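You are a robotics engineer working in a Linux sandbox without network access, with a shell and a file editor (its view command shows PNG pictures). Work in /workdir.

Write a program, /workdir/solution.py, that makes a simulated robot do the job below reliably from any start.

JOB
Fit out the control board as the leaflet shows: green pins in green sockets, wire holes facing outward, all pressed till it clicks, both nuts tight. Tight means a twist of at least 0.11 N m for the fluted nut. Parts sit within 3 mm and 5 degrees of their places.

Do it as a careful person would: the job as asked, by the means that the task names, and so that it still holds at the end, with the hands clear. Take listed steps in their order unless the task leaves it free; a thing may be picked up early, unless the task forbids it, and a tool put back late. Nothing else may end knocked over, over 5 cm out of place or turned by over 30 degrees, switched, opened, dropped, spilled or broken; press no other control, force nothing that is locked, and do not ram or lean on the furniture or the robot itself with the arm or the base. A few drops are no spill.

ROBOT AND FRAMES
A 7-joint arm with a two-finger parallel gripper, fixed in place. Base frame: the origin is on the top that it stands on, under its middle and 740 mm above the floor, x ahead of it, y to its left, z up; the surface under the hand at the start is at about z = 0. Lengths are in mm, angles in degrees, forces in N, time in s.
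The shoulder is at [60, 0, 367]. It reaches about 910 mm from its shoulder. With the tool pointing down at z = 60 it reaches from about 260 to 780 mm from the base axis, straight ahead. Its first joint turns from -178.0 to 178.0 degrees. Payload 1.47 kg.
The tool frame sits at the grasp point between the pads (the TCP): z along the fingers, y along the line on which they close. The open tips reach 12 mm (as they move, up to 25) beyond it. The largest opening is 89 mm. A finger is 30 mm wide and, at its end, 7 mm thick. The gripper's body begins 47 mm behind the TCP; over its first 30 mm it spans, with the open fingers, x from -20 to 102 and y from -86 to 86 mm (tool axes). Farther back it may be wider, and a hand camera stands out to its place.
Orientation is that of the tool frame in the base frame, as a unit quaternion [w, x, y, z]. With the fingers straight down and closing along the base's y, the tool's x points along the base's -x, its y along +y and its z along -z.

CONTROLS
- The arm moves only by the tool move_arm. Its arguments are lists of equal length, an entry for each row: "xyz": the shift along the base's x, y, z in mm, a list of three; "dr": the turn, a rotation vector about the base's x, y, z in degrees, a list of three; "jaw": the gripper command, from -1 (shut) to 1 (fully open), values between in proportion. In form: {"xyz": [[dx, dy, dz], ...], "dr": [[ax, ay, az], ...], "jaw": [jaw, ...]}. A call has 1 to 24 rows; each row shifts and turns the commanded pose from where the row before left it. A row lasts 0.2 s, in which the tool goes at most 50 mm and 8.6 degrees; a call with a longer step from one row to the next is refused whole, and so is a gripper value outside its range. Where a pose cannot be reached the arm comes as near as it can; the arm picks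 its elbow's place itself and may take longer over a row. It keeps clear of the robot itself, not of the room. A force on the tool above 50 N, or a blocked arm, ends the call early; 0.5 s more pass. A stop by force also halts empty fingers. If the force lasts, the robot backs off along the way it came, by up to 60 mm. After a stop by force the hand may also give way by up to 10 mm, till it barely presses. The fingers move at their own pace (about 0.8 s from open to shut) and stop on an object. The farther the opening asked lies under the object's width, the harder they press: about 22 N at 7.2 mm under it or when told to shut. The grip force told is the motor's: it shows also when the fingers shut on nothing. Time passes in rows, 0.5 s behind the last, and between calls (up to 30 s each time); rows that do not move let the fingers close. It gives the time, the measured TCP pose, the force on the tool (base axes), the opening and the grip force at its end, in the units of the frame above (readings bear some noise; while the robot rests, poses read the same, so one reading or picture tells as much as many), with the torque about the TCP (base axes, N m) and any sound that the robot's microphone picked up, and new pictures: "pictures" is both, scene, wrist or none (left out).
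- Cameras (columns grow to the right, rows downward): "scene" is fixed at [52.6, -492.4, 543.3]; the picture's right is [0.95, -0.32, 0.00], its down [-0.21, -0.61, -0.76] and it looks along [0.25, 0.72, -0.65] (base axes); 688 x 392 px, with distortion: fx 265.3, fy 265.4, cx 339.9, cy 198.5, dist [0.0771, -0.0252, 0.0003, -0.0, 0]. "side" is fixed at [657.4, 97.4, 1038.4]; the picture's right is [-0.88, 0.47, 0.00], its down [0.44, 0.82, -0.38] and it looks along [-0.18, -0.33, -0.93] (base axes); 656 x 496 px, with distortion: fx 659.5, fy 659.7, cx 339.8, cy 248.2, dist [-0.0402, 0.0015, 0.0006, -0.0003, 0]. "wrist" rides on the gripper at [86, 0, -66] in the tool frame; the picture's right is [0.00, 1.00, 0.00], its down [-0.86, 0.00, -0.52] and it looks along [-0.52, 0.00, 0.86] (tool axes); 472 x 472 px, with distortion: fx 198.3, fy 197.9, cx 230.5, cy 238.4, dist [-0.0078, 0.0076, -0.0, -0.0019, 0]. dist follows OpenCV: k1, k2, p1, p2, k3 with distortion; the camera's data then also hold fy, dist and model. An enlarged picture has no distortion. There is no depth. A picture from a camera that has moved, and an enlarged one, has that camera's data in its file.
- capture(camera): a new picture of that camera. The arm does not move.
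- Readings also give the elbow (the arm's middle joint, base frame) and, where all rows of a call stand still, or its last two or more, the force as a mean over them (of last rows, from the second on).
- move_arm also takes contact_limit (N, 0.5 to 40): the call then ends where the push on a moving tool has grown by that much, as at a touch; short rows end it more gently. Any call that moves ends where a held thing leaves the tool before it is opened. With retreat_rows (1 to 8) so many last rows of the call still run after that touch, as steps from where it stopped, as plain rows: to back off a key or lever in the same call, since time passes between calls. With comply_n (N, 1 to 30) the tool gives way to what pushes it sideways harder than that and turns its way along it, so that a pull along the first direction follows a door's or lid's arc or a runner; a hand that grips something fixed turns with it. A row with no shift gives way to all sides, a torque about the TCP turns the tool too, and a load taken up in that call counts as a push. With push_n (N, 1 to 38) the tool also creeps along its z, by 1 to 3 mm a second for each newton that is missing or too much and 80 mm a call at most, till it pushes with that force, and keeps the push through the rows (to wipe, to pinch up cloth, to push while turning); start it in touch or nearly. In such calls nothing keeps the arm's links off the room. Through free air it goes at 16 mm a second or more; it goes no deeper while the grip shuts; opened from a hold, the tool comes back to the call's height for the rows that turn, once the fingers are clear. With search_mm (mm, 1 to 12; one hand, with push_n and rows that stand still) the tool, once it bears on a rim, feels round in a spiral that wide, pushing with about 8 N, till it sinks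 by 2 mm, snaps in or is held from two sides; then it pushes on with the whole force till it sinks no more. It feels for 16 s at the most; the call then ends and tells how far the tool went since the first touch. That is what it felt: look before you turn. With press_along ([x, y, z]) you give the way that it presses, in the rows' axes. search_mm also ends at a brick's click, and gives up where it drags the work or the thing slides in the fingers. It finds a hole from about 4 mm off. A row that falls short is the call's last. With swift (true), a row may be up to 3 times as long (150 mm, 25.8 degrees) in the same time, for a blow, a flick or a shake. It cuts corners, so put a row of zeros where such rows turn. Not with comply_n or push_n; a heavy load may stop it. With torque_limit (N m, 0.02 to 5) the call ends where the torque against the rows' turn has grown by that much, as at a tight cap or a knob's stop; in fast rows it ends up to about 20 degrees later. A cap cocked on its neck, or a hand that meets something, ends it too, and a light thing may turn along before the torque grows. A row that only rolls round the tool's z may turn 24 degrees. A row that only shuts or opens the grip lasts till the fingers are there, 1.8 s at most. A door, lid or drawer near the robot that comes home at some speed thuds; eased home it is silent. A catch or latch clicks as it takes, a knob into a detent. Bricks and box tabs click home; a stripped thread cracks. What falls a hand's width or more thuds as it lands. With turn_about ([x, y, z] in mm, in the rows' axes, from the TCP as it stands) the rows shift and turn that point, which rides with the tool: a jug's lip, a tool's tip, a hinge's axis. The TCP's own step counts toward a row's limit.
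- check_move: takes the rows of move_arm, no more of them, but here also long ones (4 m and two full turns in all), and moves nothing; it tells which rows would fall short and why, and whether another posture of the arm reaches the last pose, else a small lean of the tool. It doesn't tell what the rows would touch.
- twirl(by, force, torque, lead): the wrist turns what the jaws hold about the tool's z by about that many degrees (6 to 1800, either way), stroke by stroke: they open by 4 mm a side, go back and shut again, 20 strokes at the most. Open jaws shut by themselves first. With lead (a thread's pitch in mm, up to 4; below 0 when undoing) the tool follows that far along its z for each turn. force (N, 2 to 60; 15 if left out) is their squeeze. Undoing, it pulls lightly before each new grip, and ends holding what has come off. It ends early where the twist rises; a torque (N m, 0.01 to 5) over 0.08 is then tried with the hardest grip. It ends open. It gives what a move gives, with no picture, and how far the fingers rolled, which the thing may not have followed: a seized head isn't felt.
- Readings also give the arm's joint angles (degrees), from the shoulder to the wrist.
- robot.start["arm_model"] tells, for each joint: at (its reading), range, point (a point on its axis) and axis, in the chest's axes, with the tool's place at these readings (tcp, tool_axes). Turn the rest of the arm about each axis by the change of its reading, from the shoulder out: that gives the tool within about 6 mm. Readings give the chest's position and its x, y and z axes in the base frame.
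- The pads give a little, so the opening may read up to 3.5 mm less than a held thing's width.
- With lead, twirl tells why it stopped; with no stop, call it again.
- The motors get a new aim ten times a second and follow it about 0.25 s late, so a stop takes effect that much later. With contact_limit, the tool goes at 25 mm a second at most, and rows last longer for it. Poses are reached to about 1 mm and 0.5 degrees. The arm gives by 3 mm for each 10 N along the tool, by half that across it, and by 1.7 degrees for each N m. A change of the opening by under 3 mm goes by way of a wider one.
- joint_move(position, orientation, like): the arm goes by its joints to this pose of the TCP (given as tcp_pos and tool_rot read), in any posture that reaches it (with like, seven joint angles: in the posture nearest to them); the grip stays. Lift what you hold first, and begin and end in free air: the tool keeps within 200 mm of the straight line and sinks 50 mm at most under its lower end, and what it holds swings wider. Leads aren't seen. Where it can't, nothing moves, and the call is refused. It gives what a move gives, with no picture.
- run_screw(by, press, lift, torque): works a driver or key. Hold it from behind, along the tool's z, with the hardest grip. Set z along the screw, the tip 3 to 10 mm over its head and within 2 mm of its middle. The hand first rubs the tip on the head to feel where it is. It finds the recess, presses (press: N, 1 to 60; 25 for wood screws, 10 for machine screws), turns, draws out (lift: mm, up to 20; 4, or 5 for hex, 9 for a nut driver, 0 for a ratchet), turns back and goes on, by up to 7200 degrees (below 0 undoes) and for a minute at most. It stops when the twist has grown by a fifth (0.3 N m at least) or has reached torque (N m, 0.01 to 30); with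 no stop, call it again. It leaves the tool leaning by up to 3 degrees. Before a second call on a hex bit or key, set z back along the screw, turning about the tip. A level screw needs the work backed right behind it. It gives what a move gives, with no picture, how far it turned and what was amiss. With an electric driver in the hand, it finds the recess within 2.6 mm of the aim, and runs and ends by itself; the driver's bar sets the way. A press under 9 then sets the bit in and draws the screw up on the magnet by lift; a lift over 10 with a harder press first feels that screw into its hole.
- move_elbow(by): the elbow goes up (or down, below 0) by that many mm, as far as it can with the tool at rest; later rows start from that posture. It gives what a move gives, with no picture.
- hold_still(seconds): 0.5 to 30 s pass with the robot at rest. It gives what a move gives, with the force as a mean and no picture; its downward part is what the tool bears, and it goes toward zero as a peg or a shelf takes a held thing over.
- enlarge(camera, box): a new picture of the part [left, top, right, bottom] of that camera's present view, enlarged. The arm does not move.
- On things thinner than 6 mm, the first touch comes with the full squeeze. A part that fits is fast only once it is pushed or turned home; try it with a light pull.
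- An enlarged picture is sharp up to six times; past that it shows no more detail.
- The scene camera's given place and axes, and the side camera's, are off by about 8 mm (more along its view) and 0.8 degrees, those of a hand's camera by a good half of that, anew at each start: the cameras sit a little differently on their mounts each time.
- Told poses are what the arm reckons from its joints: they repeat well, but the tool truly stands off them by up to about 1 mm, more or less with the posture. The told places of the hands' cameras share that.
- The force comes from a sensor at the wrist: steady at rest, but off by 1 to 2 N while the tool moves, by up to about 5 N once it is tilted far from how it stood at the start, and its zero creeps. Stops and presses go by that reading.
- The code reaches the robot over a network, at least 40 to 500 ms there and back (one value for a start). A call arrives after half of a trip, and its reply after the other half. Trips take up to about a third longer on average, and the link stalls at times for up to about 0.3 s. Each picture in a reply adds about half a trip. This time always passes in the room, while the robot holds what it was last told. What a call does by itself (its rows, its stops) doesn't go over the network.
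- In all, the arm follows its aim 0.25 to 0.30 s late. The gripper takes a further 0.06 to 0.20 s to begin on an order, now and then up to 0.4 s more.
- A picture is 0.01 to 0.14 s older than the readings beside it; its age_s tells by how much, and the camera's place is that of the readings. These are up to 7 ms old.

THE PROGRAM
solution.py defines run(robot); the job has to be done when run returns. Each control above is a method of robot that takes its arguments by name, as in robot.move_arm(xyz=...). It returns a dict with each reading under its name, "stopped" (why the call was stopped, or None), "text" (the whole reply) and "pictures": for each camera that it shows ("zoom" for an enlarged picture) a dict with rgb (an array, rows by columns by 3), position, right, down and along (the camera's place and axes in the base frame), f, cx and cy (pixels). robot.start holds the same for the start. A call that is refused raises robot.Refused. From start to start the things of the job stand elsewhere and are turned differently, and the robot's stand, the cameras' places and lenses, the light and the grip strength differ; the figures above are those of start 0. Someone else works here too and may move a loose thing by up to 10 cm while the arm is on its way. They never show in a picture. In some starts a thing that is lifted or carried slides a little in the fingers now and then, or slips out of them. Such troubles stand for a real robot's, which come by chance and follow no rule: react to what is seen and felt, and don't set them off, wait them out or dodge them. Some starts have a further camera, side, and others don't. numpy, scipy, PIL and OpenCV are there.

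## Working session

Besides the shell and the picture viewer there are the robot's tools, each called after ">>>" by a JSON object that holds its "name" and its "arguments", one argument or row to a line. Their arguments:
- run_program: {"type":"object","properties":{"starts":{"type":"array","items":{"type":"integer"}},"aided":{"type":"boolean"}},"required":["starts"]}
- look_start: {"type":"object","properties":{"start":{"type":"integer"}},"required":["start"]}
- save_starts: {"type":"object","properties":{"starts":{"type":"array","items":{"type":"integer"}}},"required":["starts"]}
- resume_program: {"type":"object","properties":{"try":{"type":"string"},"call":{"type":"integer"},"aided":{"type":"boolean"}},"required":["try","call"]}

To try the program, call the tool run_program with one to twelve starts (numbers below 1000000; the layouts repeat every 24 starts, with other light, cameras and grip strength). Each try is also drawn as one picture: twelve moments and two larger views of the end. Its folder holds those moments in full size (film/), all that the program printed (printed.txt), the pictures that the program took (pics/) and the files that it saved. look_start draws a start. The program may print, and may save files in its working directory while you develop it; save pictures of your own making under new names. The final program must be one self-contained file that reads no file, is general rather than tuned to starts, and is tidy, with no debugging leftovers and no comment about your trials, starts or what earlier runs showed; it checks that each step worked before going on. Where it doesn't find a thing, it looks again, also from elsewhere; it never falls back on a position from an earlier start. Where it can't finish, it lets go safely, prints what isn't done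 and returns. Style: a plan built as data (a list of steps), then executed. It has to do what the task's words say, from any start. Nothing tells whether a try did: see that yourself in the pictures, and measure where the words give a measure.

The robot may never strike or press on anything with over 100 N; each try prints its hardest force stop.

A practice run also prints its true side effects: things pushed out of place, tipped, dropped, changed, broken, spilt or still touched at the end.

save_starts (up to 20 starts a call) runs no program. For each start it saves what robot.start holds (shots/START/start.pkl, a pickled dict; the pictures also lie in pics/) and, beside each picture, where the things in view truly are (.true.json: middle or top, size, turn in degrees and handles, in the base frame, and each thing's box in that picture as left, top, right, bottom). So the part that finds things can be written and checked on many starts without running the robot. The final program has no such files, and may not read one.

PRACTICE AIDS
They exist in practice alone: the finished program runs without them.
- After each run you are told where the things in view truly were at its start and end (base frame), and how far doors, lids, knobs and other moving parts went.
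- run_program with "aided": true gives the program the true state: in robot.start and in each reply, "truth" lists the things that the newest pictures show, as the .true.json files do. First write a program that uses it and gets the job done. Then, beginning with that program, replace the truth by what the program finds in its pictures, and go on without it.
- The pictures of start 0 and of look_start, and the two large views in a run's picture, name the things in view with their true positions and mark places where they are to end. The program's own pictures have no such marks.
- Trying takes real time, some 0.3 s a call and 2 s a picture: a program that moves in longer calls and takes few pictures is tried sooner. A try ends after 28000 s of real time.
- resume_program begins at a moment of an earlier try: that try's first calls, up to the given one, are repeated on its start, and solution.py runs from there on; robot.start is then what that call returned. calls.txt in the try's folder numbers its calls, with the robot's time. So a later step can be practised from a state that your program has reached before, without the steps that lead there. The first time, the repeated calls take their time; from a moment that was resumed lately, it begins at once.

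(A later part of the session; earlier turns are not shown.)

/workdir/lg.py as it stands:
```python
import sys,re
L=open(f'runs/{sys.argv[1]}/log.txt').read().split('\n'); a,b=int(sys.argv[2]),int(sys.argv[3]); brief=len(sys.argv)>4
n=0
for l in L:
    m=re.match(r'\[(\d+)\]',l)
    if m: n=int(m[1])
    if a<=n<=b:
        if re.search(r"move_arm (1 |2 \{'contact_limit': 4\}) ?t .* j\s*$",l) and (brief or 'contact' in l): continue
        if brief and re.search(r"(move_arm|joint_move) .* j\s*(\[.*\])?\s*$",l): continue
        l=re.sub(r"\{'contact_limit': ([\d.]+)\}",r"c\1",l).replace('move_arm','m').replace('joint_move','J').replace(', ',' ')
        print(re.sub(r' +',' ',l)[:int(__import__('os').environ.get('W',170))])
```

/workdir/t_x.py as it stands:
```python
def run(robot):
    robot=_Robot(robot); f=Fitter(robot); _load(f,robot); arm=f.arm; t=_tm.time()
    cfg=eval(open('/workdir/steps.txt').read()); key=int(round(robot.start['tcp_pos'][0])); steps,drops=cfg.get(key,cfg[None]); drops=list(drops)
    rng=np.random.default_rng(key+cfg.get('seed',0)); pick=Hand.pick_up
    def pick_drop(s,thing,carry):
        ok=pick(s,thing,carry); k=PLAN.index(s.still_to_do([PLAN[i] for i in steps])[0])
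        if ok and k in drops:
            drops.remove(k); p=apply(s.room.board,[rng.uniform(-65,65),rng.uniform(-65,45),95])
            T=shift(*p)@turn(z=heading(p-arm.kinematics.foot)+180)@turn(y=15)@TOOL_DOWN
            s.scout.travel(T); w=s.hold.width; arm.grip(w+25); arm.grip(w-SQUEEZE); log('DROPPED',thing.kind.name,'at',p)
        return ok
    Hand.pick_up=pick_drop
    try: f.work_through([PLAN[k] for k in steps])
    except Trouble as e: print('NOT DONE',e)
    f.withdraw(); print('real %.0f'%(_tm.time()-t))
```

>>> {"name": "run_program", "arguments": {
  "starts": [3,0,4],
  "aided": true
}}

```text
start 3: the program ran to its end; ended at 589 s after 360 calls; force stops 0; side effects: none; picture: runs/024_start3/film.png
truly, at the start (base frame, mm): control board middle [450.0, -263.0, 31.0], turned 180.0 degrees; tall spacer middle [745.0, -56.0, 16.0], turned -43.0 degrees; tall spacer middle [662.0, -25.0, 16.0], turned 107.0 degrees; fan bracket middle [285.0, -295.0, 7.0], turned -92.0 degrees; axis driver middle [389.0, -68.0, 11.0], turned -94.0 degrees; axis driver middle [577.0, -180.0, 11.0], turned -178.0 degrees; axis driver middle [577.0, -63.0, 11.0], turned 75.0 degrees; extruder driver middle [651.0, -303.0, 11.0], turned 71.0 degrees; extruder driver middle [496.0, -76.0, 11.0], turned 54.0 degrees; radio module middle [547.0, 41.0, 7.0], turned 166.0 degrees; terminal block middle [330.0, -310.0, 12.0], turned -88.0 degrees; terminal block middle [216.0, -327.0, 12.0], turned -118.0 degrees; terminal block middle [334.0, -49.0, 12.0], turned -90.0 degrees; flat fuse middle [289.0, -141.0, 5.0], turned -88.0 degrees; flat fuse middle [138.0, -333.0, 3.0], turned 139.0 degrees; fluted nut middle [266.0, -104.0, 6.0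], turned 131.0 degrees
truly, at the end (base frame, mm): control board middle [450.0, -263.0, 31.0], turned 180.0 degrees; tall spacer middle [745.0, -56.0, 16.0], turned -43.0 degrees; tall spacer middle [662.0, -25.0, 16.0], turned 107.0 degrees; fan bracket middle [285.0, -295.0, 7.0], turned -92.0 degrees; axis driver middle [389.0, -68.0, 11.0], turned -94.0 degrees; axis driver middle [577.0, -180.0, 11.0], turned -178.0 degrees; axis driver middle [577.0, -63.0, 11.0], turned 75.0 degrees; extruder driver middle [651.0, -303.0, 11.0], turned 71.0 degrees; extruder driver middle [496.0, -76.0, 11.0], turned 54.0 degrees; radio module middle [547.0, 41.0, 7.0], turned 166.0 degrees; terminal block middle [524.0, -202.0, 28.0], turned 180.0 degrees; terminal block middle [216.0, -327.0, 12.0], turned -118.0 degrees; terminal block middle [464.0, -202.0, 28.0], turned -180.0 degrees; flat fuse middle [163.0, -303.0, 3.0], turned -143.0 degrees; flat fuse middle [138.0, -333.0, 3.0], turned 139.0 degrees; fluted nut middle [266.0, -104.0, 6.0], turned 131.0 degrees
fuse in 15A: no blue fuse was found that can be taken
fuse in 15A: no blue fuse was found that can be taken
fuse in 15A: no blue fuse was found that can be taken
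fuse in 15A: no blue fuse was found that can be taken
fuse in 15A: no blue fuse was found that can be taken
fuse in 15A: no blue fuse was found that can be taken
fuse in 15A: the blue fuse is not where it was expected
fuse in 15A: no blue fuse was found that can be taken
fuse in 15A: the arm did not get there: the held thing left the tool; the commanded pose is now the measured one
fuse in 15A: the arm did not get there: the held thing left the tool; the commanded pose is now the measured one
NOT DONE fuse in 15A failed 10 times
real 352

start 0: the program ran to its end; ended at 863 s after 446 calls; force stops 0; side effects: none; picture: runs/024_start0/film.png
truly, at the start (base frame, mm): control board middle [455.0, -267.0, 31.0], turned 176.0 degrees; tall spacer middle [569.0, -123.0, 16.0], turned 70.0 degrees; tall spacer middle [766.0, -412.0, 16.0], turned -148.0 degrees; fan bracket middle [285.0, -295.0, 7.0], turned -92.0 degrees; axis driver middle [648.0, -263.0, 11.0], turned 144.0 degrees; axis driver middle [646.0, -83.0, 11.0], turned 150.0 degrees; axis driver middle [710.0, -171.0, 11.0], turned 11.0 degrees; extruder driver middle [649.0, -199.0, 11.0], turned -46.0 degrees; extruder driver middle [329.0, -57.0, 11.0], turned -19.0 degrees; radio module middle [593.0, -348.0, 7.0], turned 104.0 degrees; terminal block middle [112.0, -177.0, 12.0], turned -62.0 degrees; terminal block middle [482.0, -72.0, 12.0], turned 101.0 degrees; terminal block middle [292.0, -45.0, 12.0], turned -133.0 degrees; flat fuse middle [217.0, -253.0, 3.0], turned -57.0 degrees; flat fuse middle [410.0, -84.0, 3.0], turned -171.0 degrees; fluted nut middle [126.0, -321.0, 6.0], turned -53.0 degrees
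truly, at the end (base frame, mm): control board middle [449.0, -264.0, 31.0], turned 177.0 degrees; tall spacer middle [569.0, -123.0, 16.0], turned 70.0 degrees; tall spacer middle [766.0, -412.0, 16.0], turned -148.0 degrees; fan bracket middle [285.0, -295.0, 7.0], turned -92.0 degrees; axis driver middle [476.0, -255.0, 29.0], turned 176.0 degrees; axis driver middle [503.0, -257.0, 29.0], turned 177.0 degrees; axis driver middle [710.0, -171.0, 11.0], turned 11.0 degrees; extruder driver middle [488.0, -288.0, 22.0], turned 177.0 degrees; extruder driver middle [329.0, -57.0, 11.0], turned -19.0 degrees; radio module middle [593.0, -348.0, 7.0], turned 104.0 degrees; terminal block middle [112.0, -177.0, 12.0], turned -62.0 degrees; terminal block middle [482.0, -72.0, 12.0], turned 101.0 degrees; terminal block middle [292.0, -45.0, 12.0], turned -133.0 degrees; flat fuse middle [217.0, -253.0, 3.0], turned -57.0 degrees; flat fuse middle [410.0, -84.0, 3.0], turned -171.0 degrees; fluted nut middle [126.0, -321.0, 6.0], turned -53.0 degrees
driver in Y: the axis driver has slipped out of the fingers
driver in Y: no axis driver was found that can be taken
driver in Y: no axis driver was found that can be taken
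driver in E0: the extruder driver has slipped out of the fingers
driver in E0: no extruder driver was found that can be taken
driver in E0: no extruder driver was found that can be taken
driver in E0: no extruder driver was found that can be taken
driver in E0: no extruder driver was found that can be taken
driver in E0: no extruder driver was found that can be taken
driver in E0: no extruder driver was found that can be taken
driver in E0: no extruder driver was found that can be taken
driver in E0: no extruder driver was found that can be taken
driver in E0: no extruder driver was found that can be taken
NOT DONE driver in E0 failed 10 times
real 852

start 4: the program ran to its end; ended at 1492 s after 811 calls; force stops 0; side effects: none; picture: runs/024_start4/film.png
truly, at the start (base frame, mm): control board middle [450.0, -263.0, 31.0], turned 180.0 degrees; tall spacer middle [522.0, -92.0, 16.0], turned 18.0 degrees; tall spacer middle [661.0, -312.0, 16.0], turned -108.0 degrees; fan bracket middle [303.0, -291.0, 7.0], turned -89.0 degrees; axis driver middle [542.0, -138.0, 11.0], turned 53.0 degrees; axis driver middle [619.0, -255.0, 11.0], turned 81.0 degrees; axis driver middle [461.0, -384.0, 11.0], turned 25.0 degrees; extruder driver middle [689.0, -181.0, 11.0], turned -78.0 degrees; extruder driver middle [624.0, -364.0, 11.0], turned -35.0 degrees; radio module middle [760.0, -198.0, 7.0], turned 105.0 degrees; terminal block middle [415.0, -112.0, 12.0], turned 104.0 degrees; terminal block middle [569.0, -101.0, 12.0], turned -28.0 degrees; terminal block middle [248.0, -103.0, 12.0], turned -6.0 degrees; flat fuse middle [478.0, -91.0, 3.0], turned -108.0 degrees; flat fuse middle [347.0, -112.0, 3.0], turned 67.0 degrees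; fluted nut middle [217.0, -260.0, 6.0], turned -113.0 degrees
truly, at the end (base frame, mm): control board middle [450.0, -263.0, 31.0], turned -180.0 degrees; tall spacer middle [522.0, -92.0, 16.0], turned 18.0 degrees; tall spacer middle [661.0, -312.0, 16.0], turned -108.0 degrees; fan bracket middle [303.0, -291.0, 7.0], turned -89.0 degrees; axis driver middle [504.0, -253.0, 29.0], turned -180.0 degrees; axis driver middle [624.0, -255.0, 11.0], turned 87.0 degrees; axis driver middle [450.0, -253.0, 29.0], turned 180.0 degrees; extruder driver middle [598.0, -227.0, 8.0], turned -13.0 degrees; extruder driver middle [396.0, -253.0, 29.0], turned -180.0 degrees; radio module middle [760.0, -198.0, 7.0], turned 105.0 degrees; terminal block middle [494.0, -202.0, 28.0], turned 180.0 degrees; terminal block middle [524.0, -202.0, 28.0], turned -180.0 degrees; terminal block middle [464.0, -202.0, 28.0], turned -180.0 degrees; flat fuse middle [478.0, -91.0, 3.0], turned -108.0 degrees; flat fuse middle [433.0, -286.0, 13.0], turned 93.0 degrees; fluted nut middle [217.0, -260.0, 6.0], turned -113.0 degrees
driver in Z: the axis driver has slipped out of the fingers
driver in Z: no axis driver was found that can be taken
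driver in Z: no axis driver was found that can be taken
driver in Z: no axis driver was found that can be taken
driver in Z: no axis driver was found that can be taken
driver in Z: no axis driver was found that can be taken
driver in Z: no axis driver was found that can be taken
driver in Z: no axis driver was found that can be taken
driver in E1: the extruder driver has slipped out of the fingers
terminal block in HOT: the orange terminal block has slipped out of the fingers
fuse in 10A: the red fuse has slipped out of the fingers
fuse in 10A: no red fuse was found that can be taken
fuse in 10A: no red fuse was found that can be taken
fuse in 10A: no red fuse was found that can be taken
fuse in 10A: no red fuse was found that can be taken
fuse in 10A: no red fuse was found that can be taken
fuse in 10A: no red fuse was found that can be taken
fuse in 10A: no red fuse was found that can be taken
fuse in 10A: no red fuse was found that can be taken
fuse in 10A: no red fuse was found that can be taken
NOT DONE fuse in 10A failed 10 times
real 1898
```

```bash
cd /workdir; W=200 python3 lg.py 024_start3 95 360 b | grep -v "sight BOARD" | cut -c1-190 | head -150
```

```text
[98] m 17 c2 t 160.4 [290.7 -140.8 36.5] F [0.6 0.6 1.3] w 0.0 23.0 j stopped in row 7: TOUCH 
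[101] -- drag_clear [ 287.81 -140.51 3. ] 10s
[101] !! choose TROUBLE no blue fuse was found that can be taken
[101] !! attempt TROUBLE no blue fuse was found that can be taken
[112] search BLUE_FUSE 3 at [ 287.64 -139.23 2.99] yaw 31 tilt 90 q 0.60 a 0.49 0.4s
[112] -- seek blue fuse 3s
[112] -- recover 8s
[112] -- standing_in False 0s
[118] sight BLUE_FUSE d [ 1.52 -0.12 0. ] [-0. -0. 2.12] q 0.76 a 0.68
[118] search BLUE_FUSE 1 at [ 289.15 -139.35 3.04] yaw 108 tilt 90 q 0.76 a 0.68 0.2s
[118] sight BLUE_FUSE d [ 0.03 -0.02 1.81] [-1.55 -0.39 -0.54] q 0.77 a 0.68
[118] -- look_again TRUE flat fuse d [-0.15 -0.65 2.01] yaw -88.0 tilt 91 1s
[122] m 16 c2 t 199.7 [293.3 -138.4 36.3] F [-0.4 -0.2 0.0] w 0.0 20.6 j stopped in row 7: TOUCH 
[123] m 15 {'push_n': 3 'press_along': [0 0 -1] 'contact_limit': 8} t 203.1 [305.7 -117.8 28.8] F [-0.4 0.0 -1.0] w 0.0 20.2 j stopped in row 14: TOUCH 
[125] -- drag_clear [ 289.15 -139.35 2.99] 11s
[125] !! choose TROUBLE no blue fuse was found that can be taken
[125] !! attempt TROUBLE no blue fuse was found that can be taken
[142] askew BLUE_FUSE at [ 290.34 -139. 4.53] tilt 100 q 0.81 a 0.88 2.7s TRUE flat fuse d [ 0.66 -0. 0.47] yaw -88.0 tilt 92
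[142] -- seek blue fuse 9s
[142] -- recover 13s
[142] -- standing_in False 0s
[146] sight BLUE_FUSE d [-0.3 0.74 -0.03] [-0.25 -0.13 2.24] q 0.70 a 0.91
[146] search BLUE_FUSE 1 at [ 290.15 -138.26 3.01] yaw 178 tilt 90 q 0.81 a 0.94 0.1s
[146] sight BLUE_FUSE d [ 0.03 -0.06 -0.49] [-3.79 -1.79 0.11] q 0.85 a 0.94
[146] -- look_again TRUE flat fuse d [ 0.85 -0.74 1.99] yaw -88.0 tilt 92 1s
[150] m 16 c2 t 248.8 [292.6 -138.3 36.7] F [0.5 0.1 0.8] w 0.0 20.8 j stopped in row 7: TOUCH 
[153] -- drag_clear [ 290.15 -138.26 3.01] 12s
[153] !! choose TROUBLE no blue fuse was found that can be taken
[153] !! attempt TROUBLE no blue fuse was found that can be taken
[170] askew BLUE_FUSE at [ 290.76 -138.85 4.47] tilt 101 q 0.83 a 0.90 2.9s TRUE flat fuse d [ 0.24 -0.15 0.53] yaw -88.0 tilt 92
[170] -- seek blue fuse 9s
[170] -- recover 14s
[170] -- standing_in False 0s
[174] sight BLUE_FUSE d [-0.43 -0.01 0.04] [-1.29 -0.88 2.48] q 0.71 a 0.88
[174] search BLUE_FUSE 1 at [ 290.37 -138.66 3.03] yaw 129 tilt 90 q 0.78 a 0.91 0.1s
[174] sight BLUE_FUSE d [-0.01 0.21 -1.52] [-5.13 -2.27 0.1 ] q 0.79 a 0.89
[174] -- look_again TRUE flat fuse d [ 0.67 -0.14 0.48] yaw -88.0 tilt 92 1s
[178] m 17 c2 t 299.0 [293.1 -139.8 36.3] F [0.3 0.4 1.1] w 0.0 22.3 j stopped in row 11: TOUCH 
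[181] -- drag_clear [ 290.33 -138.86 4.52] 12s
[181] !! choose TROUBLE no blue fuse was found that can be taken
[181] !! attempt TROUBLE no blue fuse was found that can be taken
[198] askew BLUE_FUSE at [ 291.38 -136.61 4.88] tilt 101 q 0.78 a 0.89 5.0s TRUE flat fuse d [ 0.62 -0.39 0.12] yaw -81.0 tilt 90
[198] -- seek blue fuse 12s
[198] -- recover 16s
[198] -- standing_in False 0s
[202] sight BLUE_FUSE d [ 0.66 0.2 -0.05] [ 1.72 -0.27 2.35] q 0.76 a 0.34
[202] search BLUE_FUSE 1 at [ 292.17 -136.3 3.03] yaw 88 tilt 90 q 0.76 a 0.34 0.5s
[202] sight BLUE_FUSE d [-0.02 -0.02 -0.66] [ 1.94 -0.58 -0.22] q 0.78 a 0.34
[202] -- look_again TRUE flat fuse d [-0.04 -0.59 0.16] yaw -81.0 tilt 90 2s
[205] m 17 c2 t 345.4 [296.3 -135.8 36.0] F [-0.4 -0.3 0.2] w 0.0 20.0 j stopped in row 12: TOUCH 
[206] m 15 {'push_n': 3 'press_along': [0 0 -1] 'contact_limit': 8} t 348.5 [307.2 -115.8 28.4] F [-0.3 -0.1 -0.5] w 0.0 20.2 j stopped in row 13: TOUCH 
[208] -- drag_clear [ 292.04 -136.41 4.84] 10s
[208] !! choose TROUBLE no blue fuse was found that can be taken
[208] !! attempt TROUBLE no blue fuse was found that can be taken
[219] search BLUE_FUSE 3 at [ 288.86 -132.19 3. ] yaw 8 tilt 90 q 0.65 a 0.83 0.6s
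[219] -- seek blue fuse 4s
[219] -- recover 10s
[219] -- standing_in False 0s
[223] sight BLUE_FUSE d [-0.56 0.5 0. ] [ 0. -0. 0.08] q 0.89 a 0.92
[223] search BLUE_FUSE 1 at [ 288.3 -131.69 3.03] yaw -179 tilt 90 q 0.89 a 0.92 0.2s
[223] sight BLUE_FUSE d [ 0.06 -0.01 0.29] [-0.7 -3.06 -0.09] q 0.90 a 0.92
[223] -- look_again TRUE flat fuse d [ 0.7 -0.31 0. ] yaw 9.0 tilt 90 1s
[227] m 16 c2 t 384.2 [290.3 -131.6 33.3] F [0.6 0.0 0.7] w 0.0 21.4 j stopped in row 10: TOUCH 
[230] -- drag_clear [ 288.3 -131.69 3. ] 12s
[230] !! choose TROUBLE no blue fuse was found that can be taken
[230] !! attempt TROUBLE no blue fuse was found that can be taken
[241] search BLUE_FUSE 3 at [ 309.45 -112.38 2.99] yaw 5 tilt 90 q 0.73 a 0.84 0.9s
[241] -- seek blue fuse 5s
[241] -- recover 11s
[241] -- standing_in False 0s
[241] -- choose fuse in 15A: at [ 309.45 -112.38 2.99] lean 0/0 w 18.8 area 36 STAGE 1s
[247] sight BLUE_FUSE d [ 0.46 -0.01 0. ] [-0. -0. 0.] q 0.77 a 0.81
[247] search BLUE_FUSE 1 at [ 309.92 -112.39 3.01] yaw 108 tilt 90 q 0.77 a 0.81 1.1s
[247] sight BLUE_FUSE d [ 0.05 -0. 0.1 ] [-0.65 -0.04 0.03] q 0.79 a 0.81
[247] -- look_again TRUE flat fuse d [ 0.09 -0.6 0.01] yaw 9.0 tilt 90 2s
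[249] sight BLUE_FUSE d [ 0.01 0.45 -0. ] [-0. 0. -0.01] q 0.00 a -0.99
[249] !! look_again TROUBLE the blue fuse is not where it was expected
[249] !! attempt TROUBLE the blue fuse is not where it was expected
[266] askew BLUE_FUSE at [ 387.2 -113.28 3.35] tilt 90 q 0.83 a 0.88 7.0s TRUE flat fuse d [ 0.8 -0.72 -0.35] yaw 10.0 tilt 90
[266] -- seek blue fuse 14s
[266] -- recover 18s
[266] -- standing_in False 0s
[270] sight BLUE_FUSE d [ 0.58 -0.66 -0.01] [-1. -0.36 -0.29] q 0.91 a 0.44
[270] search BLUE_FUSE 1 at [ 387.78 -113.97 3.03] yaw 98 tilt 90 q 0.92 a 0.44 0.2s
[270] sight BLUE_FUSE d [ 0.01 -0.04 -0.07] [-1.86 -0.41 -0.02] q 0.92 a 0.44
[270] -- look_again TRUE flat fuse d [ 0.22 -0.07 -0.34] yaw 10.0 tilt 90 1s
[274] m 17 c2 t 457.9 [392.2 -113.9 33.6] F [-0.6 0.3 -0.6] w 0.0 22.5 j stopped in row 12: TOUCH 
[277] -- drag_clear [ 387.78 -113.93 3.34] 13s
[277] !! choose TROUBLE no blue fuse was found that can be taken
[277] !! attempt TROUBLE no blue fuse was found that can be taken
[288] search BLUE_FUSE 3 at [ 414.52 -121.55 2.99] yaw -135 tilt 90 q 0.74 a 0.88 0.2s
[288] -- seek blue fuse 3s
[288] -- recover 10s
[288] -- standing_in False 0s
[288] -- choose fuse in 15A: at [ 414.52 -121.55 2.99] lean 0/0 w 18.8 area 36 STAGE 0s
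[292] sight BLUE_FUSE d [ 0.04 0.38 -0. ] [-0. 0. -0.24] q 0.73 a 0.81
[292] search BLUE_FUSE 1 at [ 414.56 -121.17 2.99] yaw 83 tilt 90 q 0.73 a 0.81 0.2s
[292] sight BLUE_FUSE d [-0.06 -0.02 -0.03] [-1.02 1.93 0.05] q 0.75 a 0.81
[292] -- look_again TRUE flat fuse d [ 0.44 -0.83 0.01] yaw 9.0 tilt 90 1s
[294] sight BLUE_FUSE d [ 0.24 -0.3 -0. ] [-0. -0. -0.26] q 0.70 a 0.80
[294] -- look_again TRUE flat fuse d [ 0.2 -0.53 0.01] yaw 9.0 tilt 90 1s
[297] m 8 c2.5 t 495.1 [419.1 -120.9 25.3] F [-0.3 -0.4 -0.7] w 25.9 0.1 j stopped in row 7: TOUCH 
[300] sight BLUE_FUSE d [ 0.55 -0.95 -0. ] [ 0. -0.01 0.02] q 0.62 a 0.40
[300] -- close_on vs plan [ 0.37 1.03 -0.32 0. -0.15 -0.02] marks 126 z 2.8 TRUE flat fuse d [0.02 0.14 0.22] yaw 69.0 tilt 90 3s
[303] J t 504.5 [485.2 -169.2 138.0] F [0.3 -0.6 -0.5] w 10.9 0.0 j [-20 16 -1 132 1 32 83] DEV 74 the held thing left the tool {'heard': 'thud'} 
[303] !! set_down TROUBLE the arm did not get there: the held thing left the tool; the commanded pose is now the measured one
[303] !! attempt TROUBLE the arm did not get there: the held thing left the tool; the commanded pose is now the measured one
[312] search BLUE_FUSE 3 at [ 445.36 -137.61 3. ] yaw -33 tilt 90 q 0.87 a 0.80 0.4s
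[312] -- seek blue fuse 3s
[312] -- recover 6s
[312] -- standing_in False 0s
[312] -- choose fuse in 15A: at [ 445.36 -137.61 3. ] lean 0/0 w 18.8 area 36 STAGE 0s
[316] sight BLUE_FUSE d [-0.57 0.52 -0. ] [ 0. 0. -0.13] q 0.75 a 0.75
[316] search BLUE_FUSE 1 at [ 444.85 -137.14 2.84] yaw -38 tilt 90 q 0.75 a 0.75 0.2s
[316] sight BLUE_FUSE d [ 0.29 -0.25 -0.75] [ 0.15 0.4 -0.01] q 0.78 a 0.77
[316] -- look_again TRUE flat fuse d [ 1.21 -0.91 0. ] yaw -42.0 tilt 90 1s
[318] sight BLUE_FUSE d [ 0.04 0.11 -0. ] [0. 0. 0.3] q 0.77 a 0.74
[318] -- look_again TRUE flat fuse d [ 1.17 -1.02 0. ] yaw -42.0 tilt 90 1s
[321] m 8 c2.5 t 529.0 [447.3 -139.2 25.1] F [-0.2 -0.5 -0.1] w 25.9 0.0 j stopped in row 6: TOUCH 
[324] sight BLUE_FUSE d [ 0.17 0.58 -0. ] [-0. 0.01 0.11] q 0.72 a 0.53
[324] -- close_on vs plan [-0.32 0.57 -0.25 0.01 -0.17 -0.11] marks 255 z 2.7 TRUE flat fuse d [ 1.11 -1.06 0.35] yaw -36.0 tilt 90 4s
[330] slide [0.06 0. 0.06] pitch 0.0 gain 0.012 n 255 0.6s
[330] -- check_hold TRUE flat fuse d [-0.23 -0.29 -0.04] yaw 152.0 tilt 90 1s
[333] m 15 c2.5 t 548.9 [463.0 -200.6 64.8] F [0.1 -0.5 -0.2] w 19.2 20.1 j stopped in row 11: TOUCH 
[337] sight BLUE_FUSE d [-1.42 1.5 0. ] [0. 0. 0.31] q 0.84 a 0.91
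[337] search BLUE_FUSE 1 at [ 465.1 -200. 42.61] yaw -18 tilt 90 q 0.84 a 0.91 0.2s
[337] sight BLUE_FUSE d [-0.15 0.03 -0.32] [ 0.7 0.92 -0.23] q 0.84 a 0.91
[337] -- look_again TRUE flat fuse d [-0.1 -0.99 -0.62] yaw -105.0 tilt 90 1s
[337] -- set_down 12s
[337] -- choose fuse in 15A: at [ 465.1 -200.01 42.62] lean 60/30 w 18.8 area 39 0s
[342] sight BLUE_FUSE d [-0.29 -0.08 0. ] [-0. -0. 0.27] q 0.92 a 0.91
[342] search BLUE_FUSE 1 at [ 465.56 -200.81 42.72] yaw 168 tilt 90 q 0.92 a 0.91 0.4s
[342] sight BLUE_FUSE d [-0.32 -0. 0.61] [-0.19 0.11 -0.03] q 0.93 a 0.91
[342] -- look_again TRUE flat fuse d [-0.6 -0.19 -0.62] yaw -105.0 tilt 90 1s
[344] sight BLUE_FUSE d [0.15 0.29 0. ] [-0. -0. 0.02] q 0.92 a 0.89
[344] -- look_again TRUE flat fuse d [-0.75 -0.48 -0.62] yaw -105.0 tilt 90 1s
[350] sight BLUE_FUSE d [ 0.05 -0.67 0. ] [-0. -0. 0.03] q 0.79 a 0.68
[350] -- close_on vs plan [ 0.04 0.69 0.6 0.03 -0.2 -0.02] marks 127 z 42.6 TRUE flat fuse d [-0.81 -0.18 -0.62] yaw 63.0 tilt 90 4s
[355] J REFUSED it found no way there; nothing moved
[356] J t 582.6 [261.4 -149.1 80.0] F [-0.2 -0.8 -0.8] w 10.4 0.1 j [-79 6 32 164 46 25 -2] the held thing left the tool 
[356] !! attempt TROUBLE the arm did not get there: the held thing left the tool; the commanded pose is now the measured one
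```

```bash
cd /workdir && W=220 python3 lg.py 024_start3 97 101 | cut -c1-200; W=220 python3 lg.py 024_start3 148 153 | cut -c1-200;  W=220 python3 lg.py 024_start3 298 303 | cut -c1-200; W=220 python3 lg.py 024_start3 345 360 | cut -c1-200; for r in 024_start0 024_start4; do echo $r; grep -E "DROPPED|askew|drag_clear|choose |DONE|TROUBLE the" runs/$r/log.txt | grep -v "choose TROUBLE" | cut -c1-170; done
```

```text
[98] m 17 c2 t 160.4 [290.7 -140.8 36.5] F [0.6 0.6 1.3] w 0.0 23.0 j stopped in row 7: TOUCH 
[99] m 15 {'push_n': 3 'press_along': [0 0 -1] 'contact_limit': 8} t 164.0 [305.0 -116.5 28.7] F [-1.2 -1.6 4.5] w 0.0 22.6 j 
[100] m 6 c8 t 165.9 [310.5 -104.1 49.5] F [0.1 0.4 0.4] w 0.0 22.4 j 
[101] m 4 t 167.3 [317.5 -83.3 108.8] F [0.2 0.6 0.4] w 0.0 22.9 j 
[101] -- drag_clear [ 287.81 -140.51 3. ] 10s
[101] !! choose TROUBLE no blue fuse was found that can be taken
[101] !! attempt TROUBLE no blue fuse was found that can be taken
[148] m 18 c4 t 245.7 [293.1 -137.3 40.3] F [0.3 -0.1 -0.1] w 0.0 22.2 j 
[150] m 16 c2 t 248.8 [292.6 -138.3 36.7] F [0.5 0.1 0.8] w 0.0 20.8 j stopped in row 7: TOUCH 
[151] m 15 {'push_n': 3 'press_along': [0 0 -1] 'contact_limit': 8} t 252.4 [306.4 -113.8 28.6] F [-0.7 -2.0 4.1] w 0.0 20.9 j 
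[152] m 7 c8 t 254.5 [319.5 -108.6 48.9] F [0.5 0.1 0.1] w 0.0 21.0 j 
[153] m 4 t 255.9 [339.2 -102.6 109.3] F [0.7 0.1 0.1] w 0.0 21.9 j 
[153] -- drag_clear [ 290.15 -138.26 3.01] 12s
[153] !! choose TROUBLE no blue fuse was found that can be taken
[153] !! attempt TROUBLE no blue fuse was found that can be taken
[298] m 2 t 496.2 [419.1 -120.8 25.3] F [-0.2 -0.2 -0.5] w 25.9 0.1 j 
[299] m 1 t 497.4 [419.1 -120.8 25.4] F [-0.3 -0.4 -0.1] w 18.9 19.6 j 
[300] sight BLUE_FUSE d [ 0.55 -0.95 -0. ] [ 0. -0.01 0.02] q 0.62 a 0.40
[300] -- close_on vs plan [ 0.37 1.03 -0.32 0. -0.15 -0.02] marks 126 z 2.8 TRUE flat fuse d [0.02 0.14 0.22] yaw 69.0 tilt 90 3s
[301] m 6 c8 t 499.5 [418.6 -120.6 45.8] F [-0.3 -0.3 -0.9] w 18.9 19.6 j 
[302] m 6 t 501.4 [417.7 -120.0 115.2] F [-0.2 -0.3 -0.9] w 18.9 19.9 j 
[303] J t 504.5 [485.2 -169.2 138.0] F [0.3 -0.6 -0.5] w 10.9 0.0 j [-20 16 -1 132 1 32 83] DEV 74 the held thing left the tool {'heard': 'thud'} 
[303] !! set_down TROUBLE the arm did not get there: the held thing left the tool; the commanded pose is now the measured one
[303] !! attempt TROUBLE the arm did not get there: the held thing left the tool; the commanded pose is now the measured one
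[345] m 7 c4 t 565.9 [445.3 -202.6 58.3] F [-0.7 -0.4 -0.8] w 25.9 0.1 j 
[348] m 5 c2.5 t 569.6 [444.2 -202.4 55.6] F [-0.5 -0.4 -0.9] w 25.9 0.2 j 
[349] m 1 t 571.4 [444.2 -202.4 55.6] F [-0.5 -0.6 -0.6] w 18.9 27.7 j 
[350] sight BLUE_FUSE d [ 0.05 -0.67 0. ] [-0. -0. 0.03] q 0.79 a 0.68
[350] -- close_on vs plan [ 0.04 0.69 0.6 0.03 -0.2 -0.02] marks 127 z 42.6 TRUE flat fuse d [-0.81 -0.18 -0.62] yaw 63.0 tilt 90 4s
[351] m 6 c8 t 573.5 [443.9 -202.1 76.1] F [-0.5 -0.4 -1.0] w 18.9 28.0 j 
[352] m 6 t 575.4 [383.3 -201.8 110.2] F [-0.4 -0.5 -0.8] w 18.9 27.6 j 
[353] J t 577.4 [382.7 -201.2 220.2] F [-0.5 -0.6 -0.9] w 18.9 28.1 j [ -10 -16 -39 164 110 36 -153] 
[354] m 1 t 578.2 [382.9 -201.3 220.1] F [-0.7 -0.8 -0.8] w 18.9 28.5 j 
[355] J REFUSED it found no way there; nothing moved
[356] J t 582.6 [261.4 -149.1 80.0] F [-0.2 -0.8 -0.8] w 10.4 0.1 j [-79 6 32 164 46 25 -2] the held thing left the tool 
[356] !! attempt TROUBLE the arm did not get there: the held thing left the tool; the commanded pose is now the measured one
[357] m 6 c8 t 584.4 [256.5 -157.3 103.0] F [-0.2 -0.9 -0.9] w 10.4 0.1 j 
[358] m 4 t 585.9 [249.2 -171.8 164.3] F [-0.1 -0.8 -0.8] w 10.4 0.0 j 
[359] J t 587.7 [369.0 -202.9 345.1] F [-0.1 -0.8 -0.5] w 10.4 0.0 j [-32 -20 -1 134 0 66 0] 
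[360] m 1 t 588.6 [369.0 -202.9 345.1] F [-0.1 -0.5 -0.4] w 10.4 0.0 j 

024_start0
[3] -- choose driver in X: at [645.4  -83.56  11.51] lean 0/0 w 13.9 area 87  0s
[29] -- attempt DONE driver in X 35s
[29] -- choose driver in Y: at [ 646.96 -263.48   11.49] lean 0/0 w 13.9 area 87  0s
[47] DROPPED axis driver at [ 492.7  -264.63   95.26]
[49] !! check_hold TROUBLE the axis driver has slipped out of the fingers
[49] !! line_up TROUBLE the axis driver has slipped out of the fingers
[49] !! attempt TROUBLE the axis driver has slipped out of the fingers
[62]   askew AXIS_DRIVER at [ 474.   -268.8    28.96] tilt 105 q 0.48 a 0.61 9.1s TRUE axis driver d [2.   0.8  1.04] yaw 176.0 tilt 107
[72] -- drag_clear [ 473.86 -269.53   28.98] 18s
[85]   askew AXIS_DRIVER at [ 471.07 -274.27   27.93] tilt 105 q 0.72 a 0.80 9.4s TRUE axis driver d [1.93 0.27 0.07] yaw -137.0 tilt 105
[94] -- drag_clear [ 471.47 -274.47   27.92] 11s
[107]   askew AXIS_DRIVER at [ 471.65 -277.08   27.87] tilt 90 q 0.69 a 0.69 7.9s TRUE axis driver d [1.35 0.08 0.13] yaw -136.0 tilt 90
[107] -- choose driver in Y: at [ 471.65 -277.08   27.87] lean 62/30 w 8.9 area 18 STAGE 0s
[139] -- choose driver in Y: at [564.9  -21.43  11.5 ] lean 0/0 w 13.9 area 87  0s
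[168] -- attempt DONE driver in Y 72s
[168] -- choose driver in E0: at [ 647.85 -199.98   11.49] lean 0/0 w 8.9 area 136  0s
[187] DROPPED extruder driver at [ 443.68 -301.65   95.4 ]
[189] !! check_hold TROUBLE the extruder driver has slipped out of the fingers
[189] !! line_up TROUBLE the extruder driver has slipped out of the fingers
[189] !! attempt TROUBLE the extruder driver has slipped out of the fingers
[202]   askew EXTRUDER_DRIVER at [ 505.44 -290.15   22.1 ] tilt 113 q 0.74 a 0.81 18.3s TRUE extruder driver d [ 0.56  0.15 -0.1 ] yaw -126.0 tilt 114
[213] -- drag_clear [ 505.11 -290.49   22.08] 16s
[226]   askew EXTRUDER_DRIVER at [ 500.36 -290.16   23.03] tilt 119 q 0.49 a 0.49 10.5s TRUE extruder driver d [ 0.64  0.16 -1.03] yaw -131.0 tilt 119
[237] -- drag_clear [ 500.03 -290.05   23.01] 16s
[250]   askew EXTRUDER_DRIVER at [ 498.05 -293.21   21.54] tilt 149 q 0.56 a 0.62 10.6s TRUE extruder driver d [ 0.95  0.21 -0.54] yaw 176.0 tilt 149
[260] -- drag_clear [ 498.62 -292.82   21.45] 15s
[275]   askew EXTRUDER_DRIVER at [ 493.43 -289.06   20.57] tilt 150 q 0.57 a 0.65 10.0s TRUE extruder driver d [1.57 0.06 0.43] yaw 177.0 tilt 151
[285] -- drag_clear [ 493.83 -288.81   20.44] 14s
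[298]   askew EXTRUDER_DRIVER at [ 493.74 -289.19   20.59] tilt 156 q 0.61 a 0.72 9.8s TRUE extruder driver d [1.26 0.19 0.41] yaw 176.0 tilt 155
[309] -- drag_clear [ 493.8 -289.    20.5] 13s
[322]   askew EXTRUDER_DRIVER at [ 494.61 -289.22   20.68] tilt 152 q 0.61 a 0.66 11.1s TRUE extruder driver d [ 1.39  0.22 -0.68] yaw 177.0 tilt 153
[333] -- drag_clear [ 494.79 -289.24   20.56] 14s
[346]   askew EXTRUDER_DRIVER at [ 495.26 -289.44   20.7 ] tilt 155 q 0.60 a 0.70 10.5s TRUE extruder driver d [ 0.74  0.44 -0.7 ] yaw 176.0 tilt 155
[356] -- drag_clear [ 495.58 -289.28   20.57] 12s
[369]   askew EXTRUDER_DRIVER at [ 493.99 -288.7    20.4 ] tilt 164 q 0.67 a 0.74 10.0s TRUE extruder driver d [ 2.01 -0.3   0.6 ] yaw 177.0 tilt 165
[380] -- drag_clear [ 494.7  -289.02   20.42] 16s
[393]   askew EXTRUDER_DRIVER at [ 465.4  -210.34   28.26] tilt 98 q 0.13 a 0.10 8.9s TRUE axis driver d [ 10.6  -44.66   1.74] yaw 176.0 tilt 0
[394]   askew EXTRUDER_DRIVER at [ 465.11 -210.67   28.31] tilt 99 q 0.09 a 0.16 9.0s TRUE axis driver d [ 10.89 -44.33   1.69] yaw 176.0 tilt 0
[399]   askew EXTRUDER_DRIVER at [ 486.31 -288.53   26.51] tilt 175 q 0.55 a 0.65 10.1s TRUE extruder driver d [ 1.69  0.53 -4.51] yaw 177.0 tilt 171
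[417] -- attempt DONE driver in X 17s
[434] -- attempt DONE driver in Y 14s
[444] -- drag_clear [ 486.31 -288.37   26.55] 17s
024_start4
[3] -- choose driver in X: at [ 540.94 -137.27   11.49] lean 0/0 w 13.9 area 87  0s
[32] -- attempt DONE driver in X 37s
[32] -- choose driver in Z: at [ 459.9  -382.67   11.5 ] lean 15/15 w 8.9 area 97  0s
[49] DROPPED axis driver at [ 482.54 -283.79   95.39]
[51] !! check_hold TROUBLE the axis driver has slipped out of the fingers
[51] !! line_up TROUBLE the axis driver has slipped out of the fingers
[51] !! attempt TROUBLE the axis driver has slipped out of the fingers
[64]   askew AXIS_DRIVER at [ 471.42 -249.04   29.64] tilt 101 q 0.40 a 0.38 10.5s TRUE axis driver d [ 0.58  2.04 -0.64] yaw 180.0 tilt 101
[69]   askew AXIS_DRIVER at [ 469.55 -247.14   33.57] tilt 83 q 0.41 a 0.50 8.8s TRUE axis driver d [ 2.45  0.14 -4.57] yaw 180.0 tilt 101
[73]   askew AXIS_DRIVER at [-154.31 -441.96   13.47] tilt 74 q 0.07 a -0.26 5.4s TRUE fluted nut d [371.31 181.96  -7.47] yaw -113.0 tilt 0
[77]   askew AXIS_DRIVER at [ 615.15 -659.72   14.86] tilt 25 q 0.22 a 0.42 6.3s TRUE extruder driver d [  8.85 295.72  -3.86] yaw -35.0 tilt 0
[78]   askew AXIS_DRIVER at [ 649.77 -598.36   11.64] tilt 99 q 0.17 a 0.12 6.1s TRUE extruder driver d [-25.77 234.36  -0.64] yaw -35.0 tilt 0
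[79]   askew AXIS_DRIVER at [ 623.18 -591.55   11.74] tilt 99 q 0.15 a 0.07 5.5s TRUE extruder driver d [  0.82 227.55  -0.74] yaw -35.0 tilt 0
[83]   askew AXIS_DRIVER at [ 470.11 -248.27   37.53] tilt 89 q 0.41 a 0.59 5.6s TRUE axis driver d [ 1.89  1.27 -8.53] yaw 180.0 tilt 101
[84]   askew AXIS_DRIVER at [ 540.23 -572.83   13.72] tilt 15 q 0.21 a 0.03 5.6s TRUE extruder driver d [ 83.77 208.83  -2.72] yaw -35.0 tilt 0
[85]   askew AXIS_DRIVER at [ 689.92 -568.86   15.27] tilt 45 q 0.05 a 0.07 5.6s TRUE extruder driver d [-65.92 204.86  -4.27] yaw -35.0 tilt 0
[89]   askew AXIS_DRIVER at [ 471.86 -248.02   29.64] tilt 99 q 0.65 a 0.70 6.2s TRUE axis driver d [ 0.14  1.02 -0.64] yaw 180.0 tilt 101
[100] -- drag_clear [ 471.13 -246.68   29.64] 20s
[113]   askew AXIS_DRIVER at [ 470.33 -263.29   29.41] tilt 100 q 0.64 a 0.71 10.7s TRUE axis driver d [ 0.67 -0.71 -0.41] yaw -180.0 tilt 101
[124] -- drag_clear [ 470.58 -262.93   29.46] 19s
[137]   askew AXIS_DRIVER at [ 470.29 -264.63   29.69] tilt 100 q 0.53 a 0.65 9.3s TRUE axis driver d [ 0.71 -0.37 -0.69] yaw -125.0 tilt 100
[148] -- drag_clear [ 470.37 -264.3    29.7 ] 25s
[161]   askew AXIS_DRIVER at [ 469.03 -267.96   30.34] tilt 69 q 0.41 a 0.54 10.6s TRUE axis driver d [ 2.97 -1.04 -1.34] yaw -91.0 tilt 85
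[166]   askew AXIS_DRIVER at [ 472.44 -268.49   29.68] tilt 88 q 0.50 a 0.75 10.6s TRUE axis driver d [-0.44 -0.51 -0.68] yaw -91.0 tilt 85
[177] -- drag_clear [ 471.55 -268.55   29.71] 14s
[190]   askew AXIS_DRIVER at [ 469.84 -281.99   25.25] tilt 85 q 0.68 a 0.80 10.3s TRUE axis driver d [ 1.16 -1.01 -0.25] yaw -95.0 tilt 85
[200] -- drag_clear [ 470.22 -281.94   25.22] 12s
[213]   askew AXIS_DRIVER at [ 468.58 -282.3    24.81] tilt 88 q 0.63 a 0.74 9.7s TRUE axis driver d [ 1.42 -0.7   0.19] yaw -92.0 tilt 89
[224] -- drag_clear [ 468.6  -282.86   24.82] 15s
[237]   askew AXIS_DRIVER at [ 469.33 -284.25   24.41] tilt 93 q 0.55 a 0.78 9.5s TRUE axis driver d [ 1.67 -0.75  0.59] yaw -68.0 tilt 97
[248] -- drag_clear [ 470.01 -283.76   24.42] 17s
[261]   askew AXIS_DRIVER at [ 483.22 -282.93   25.35] tilt 59 q 0.61 a 0.73 9.5s TRUE axis driver d [-0.22 -0.07 -4.35] yaw -65.0 tilt 59
[261] -- choose driver in Z: at [ 483.22 -282.93   25.35] lean 36/30 w 13.9 area 22 STAGE 0s
[290] -- choose driver in Z: at [597.15   9.98  11.5 ] lean 0/0 w 8.9 area 136  0s
[321] -- attempt DONE driver in Z 69s
[321] -- choose driver in E1: at [ 688.4  -180.41   11.5 ] lean 0/0 w 8.9 area 136  0s
[341] DROPPED extruder driver at [ 461.33 -298.96   95.42]
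[343] !! check_hold TROUBLE the extruder driver has slipped out of the fingers
[343] !! line_up TROUBLE the extruder driver has slipped out of the fingers
[343] !! attempt TROUBLE the extruder driver has slipped out of the fingers
[352] -- choose driver in E1: at [ 624.1  -363.22   11.48] lean 0/0 w 8.9 area 136  67s
[382] -- attempt DONE driver in E1 122s
[382] -- choose terminal block in IN: at [ 567.31 -100.01   12.09] lean 0/0 w 15.4 area 154  0s
[425] -- attempt DONE terminal block in IN 54s
[425] -- choose terminal block in BED: at [ 415.14 -111.28   12.09] lean 0/0 w 11.9 area 196  0s
[467] -- attempt DONE terminal block in BED 44s
[467] -- choose terminal block in HOT: at [ 247.47 -103.58   12.09] lean 15/15 w 11.9 area 196  0s
[484] DROPPED orange terminal block at [ 499.09 -237.64   95.36]
[486] !! check_hold TROUBLE the orange terminal block has slipped out of the fingers
[486] !! line_up TROUBLE the orange terminal block has slipped out of the fingers
[486] !! attempt TROUBLE the orange terminal block has slipped out of the fingers
[499]   askew ORANGE_TERMINAL at [ 534.15 -236.48   22.16] tilt 94 q 0.62 a 0.88 4.2s TRUE terminal block d [ 0.85 -0.52 -0.16] yaw -92.0 tilt 90
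[499] -- choose terminal block in HOT: at [ 534.15 -236.48   22.16] lean 5/0 w 15.4 area 85 STAGE 0s
[522] -- choose terminal block in HOT: at [591.85   9.36   6.5 ] lean 30/60 w 15.4 area 33 STAGE 0s
[547] -- choose terminal block in HOT: at [444.4    9.92  12.1 ] lean 0/0 w 11.9 area 196  0s
[591] -- attempt DONE terminal block in HOT 97s
[591] -- choose fuse in 10A: at [ 346.3  -111.91    2.99] lean 0/0 w 18.8 area 36 STAGE 0s
[609] DROPPED red fuse at [ 424.3  -240.09   95.38]
[612] !! check_hold TROUBLE the red fuse has slipped out of the fingers
[612] !! set_down TROUBLE the red fuse has slipped out of the fingers
[612] !! attempt TROUBLE the red fuse has slipped out of the fingers
[629]   askew RED_FUSE at [ 420.26 -266.87   23.96] tilt 65 q 0.70 a 0.65 3.4s TRUE flat fuse d [ 0.74 -1.13  0.04] yaw 91.0 tilt 64
[639] -- drag_clear [ 420.72 -267.06   23.94] 9s
[652]   askew RED_FUSE at [ 423.01 -272.56   22.55] tilt 71 q 0.84 a 0.91 3.1s TRUE flat fuse d [ 0.99 -0.44 -0.55] yaw 80.0 tilt 69
[663] -- drag_clear [ 423.15 -272.22   22.51] 12s
[676]   askew RED_FUSE at [ 423.05 -272.93   20.85] tilt 56 q 0.78 a 0.73 3.2s TRUE flat fuse d [ 0.95 -1.07  0.15] yaw 104.0 tilt 54
[687] -- drag_clear [ 423.23 -273.68   20.81] 11s
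[700]   askew RED_FUSE at [ 423.58 -279.09   18.75] tilt 79 q 0.78 a 0.92 3.2s TRUE flat fuse d [ 0.42 -0.91 -0.75] yaw 78.0 tilt 90
[711] -- drag_clear [ 424.33 -279.87   18.21] 11s
[724]   askew RED_FUSE at [ 427.3  -285.31   13.88] tilt 70 q 0.76 a 0.82 3.1s TRUE flat fuse d [ 0.7  -0.69  0.12] yaw 90.0 tilt 68
[735] -- drag_clear [ 427.13 -285.78   13.89] 17s
[748]   askew RED_FUSE at [ 431.18 -285.35   14.27] tilt 61 q 0.71 a 0.86 3.3s TRUE flat fuse d [ 0.82 -0.65 -1.27] yaw 91.0 tilt 63
[748] -- drag_clear [ 431.18 -285.35   14.27] 0s
[761]   askew RED_FUSE at [ 430.95 -285.33   14.29] tilt 60 q 0.65 a 0.83 3.2s TRUE flat fuse d [ 1.05 -0.67 -1.29] yaw 91.0 tilt 63
[772] -- drag_clear [ 431.68 -286.06   14.27] 17s
[785]   askew RED_FUSE at [ 431.44 -285.29   14.35] tilt 67 q 0.72 a 0.85 3.2s TRUE flat fuse d [ 0.56 -0.71 -1.35] yaw 90.0 tilt 64
[796] -- drag_clear [ 431.7  -285.58   14.34] 13s
[809]   askew RED_FUSE at [ 432.24 -285.43   14.25] tilt 63 q 0.66 a 0.85 3.4s TRUE flat fuse d [ 0.76 -0.57 -1.25] yaw 93.0 tilt 64
[809] -- drag_clear [ 432.24 -285.43   14.25] 0s
```

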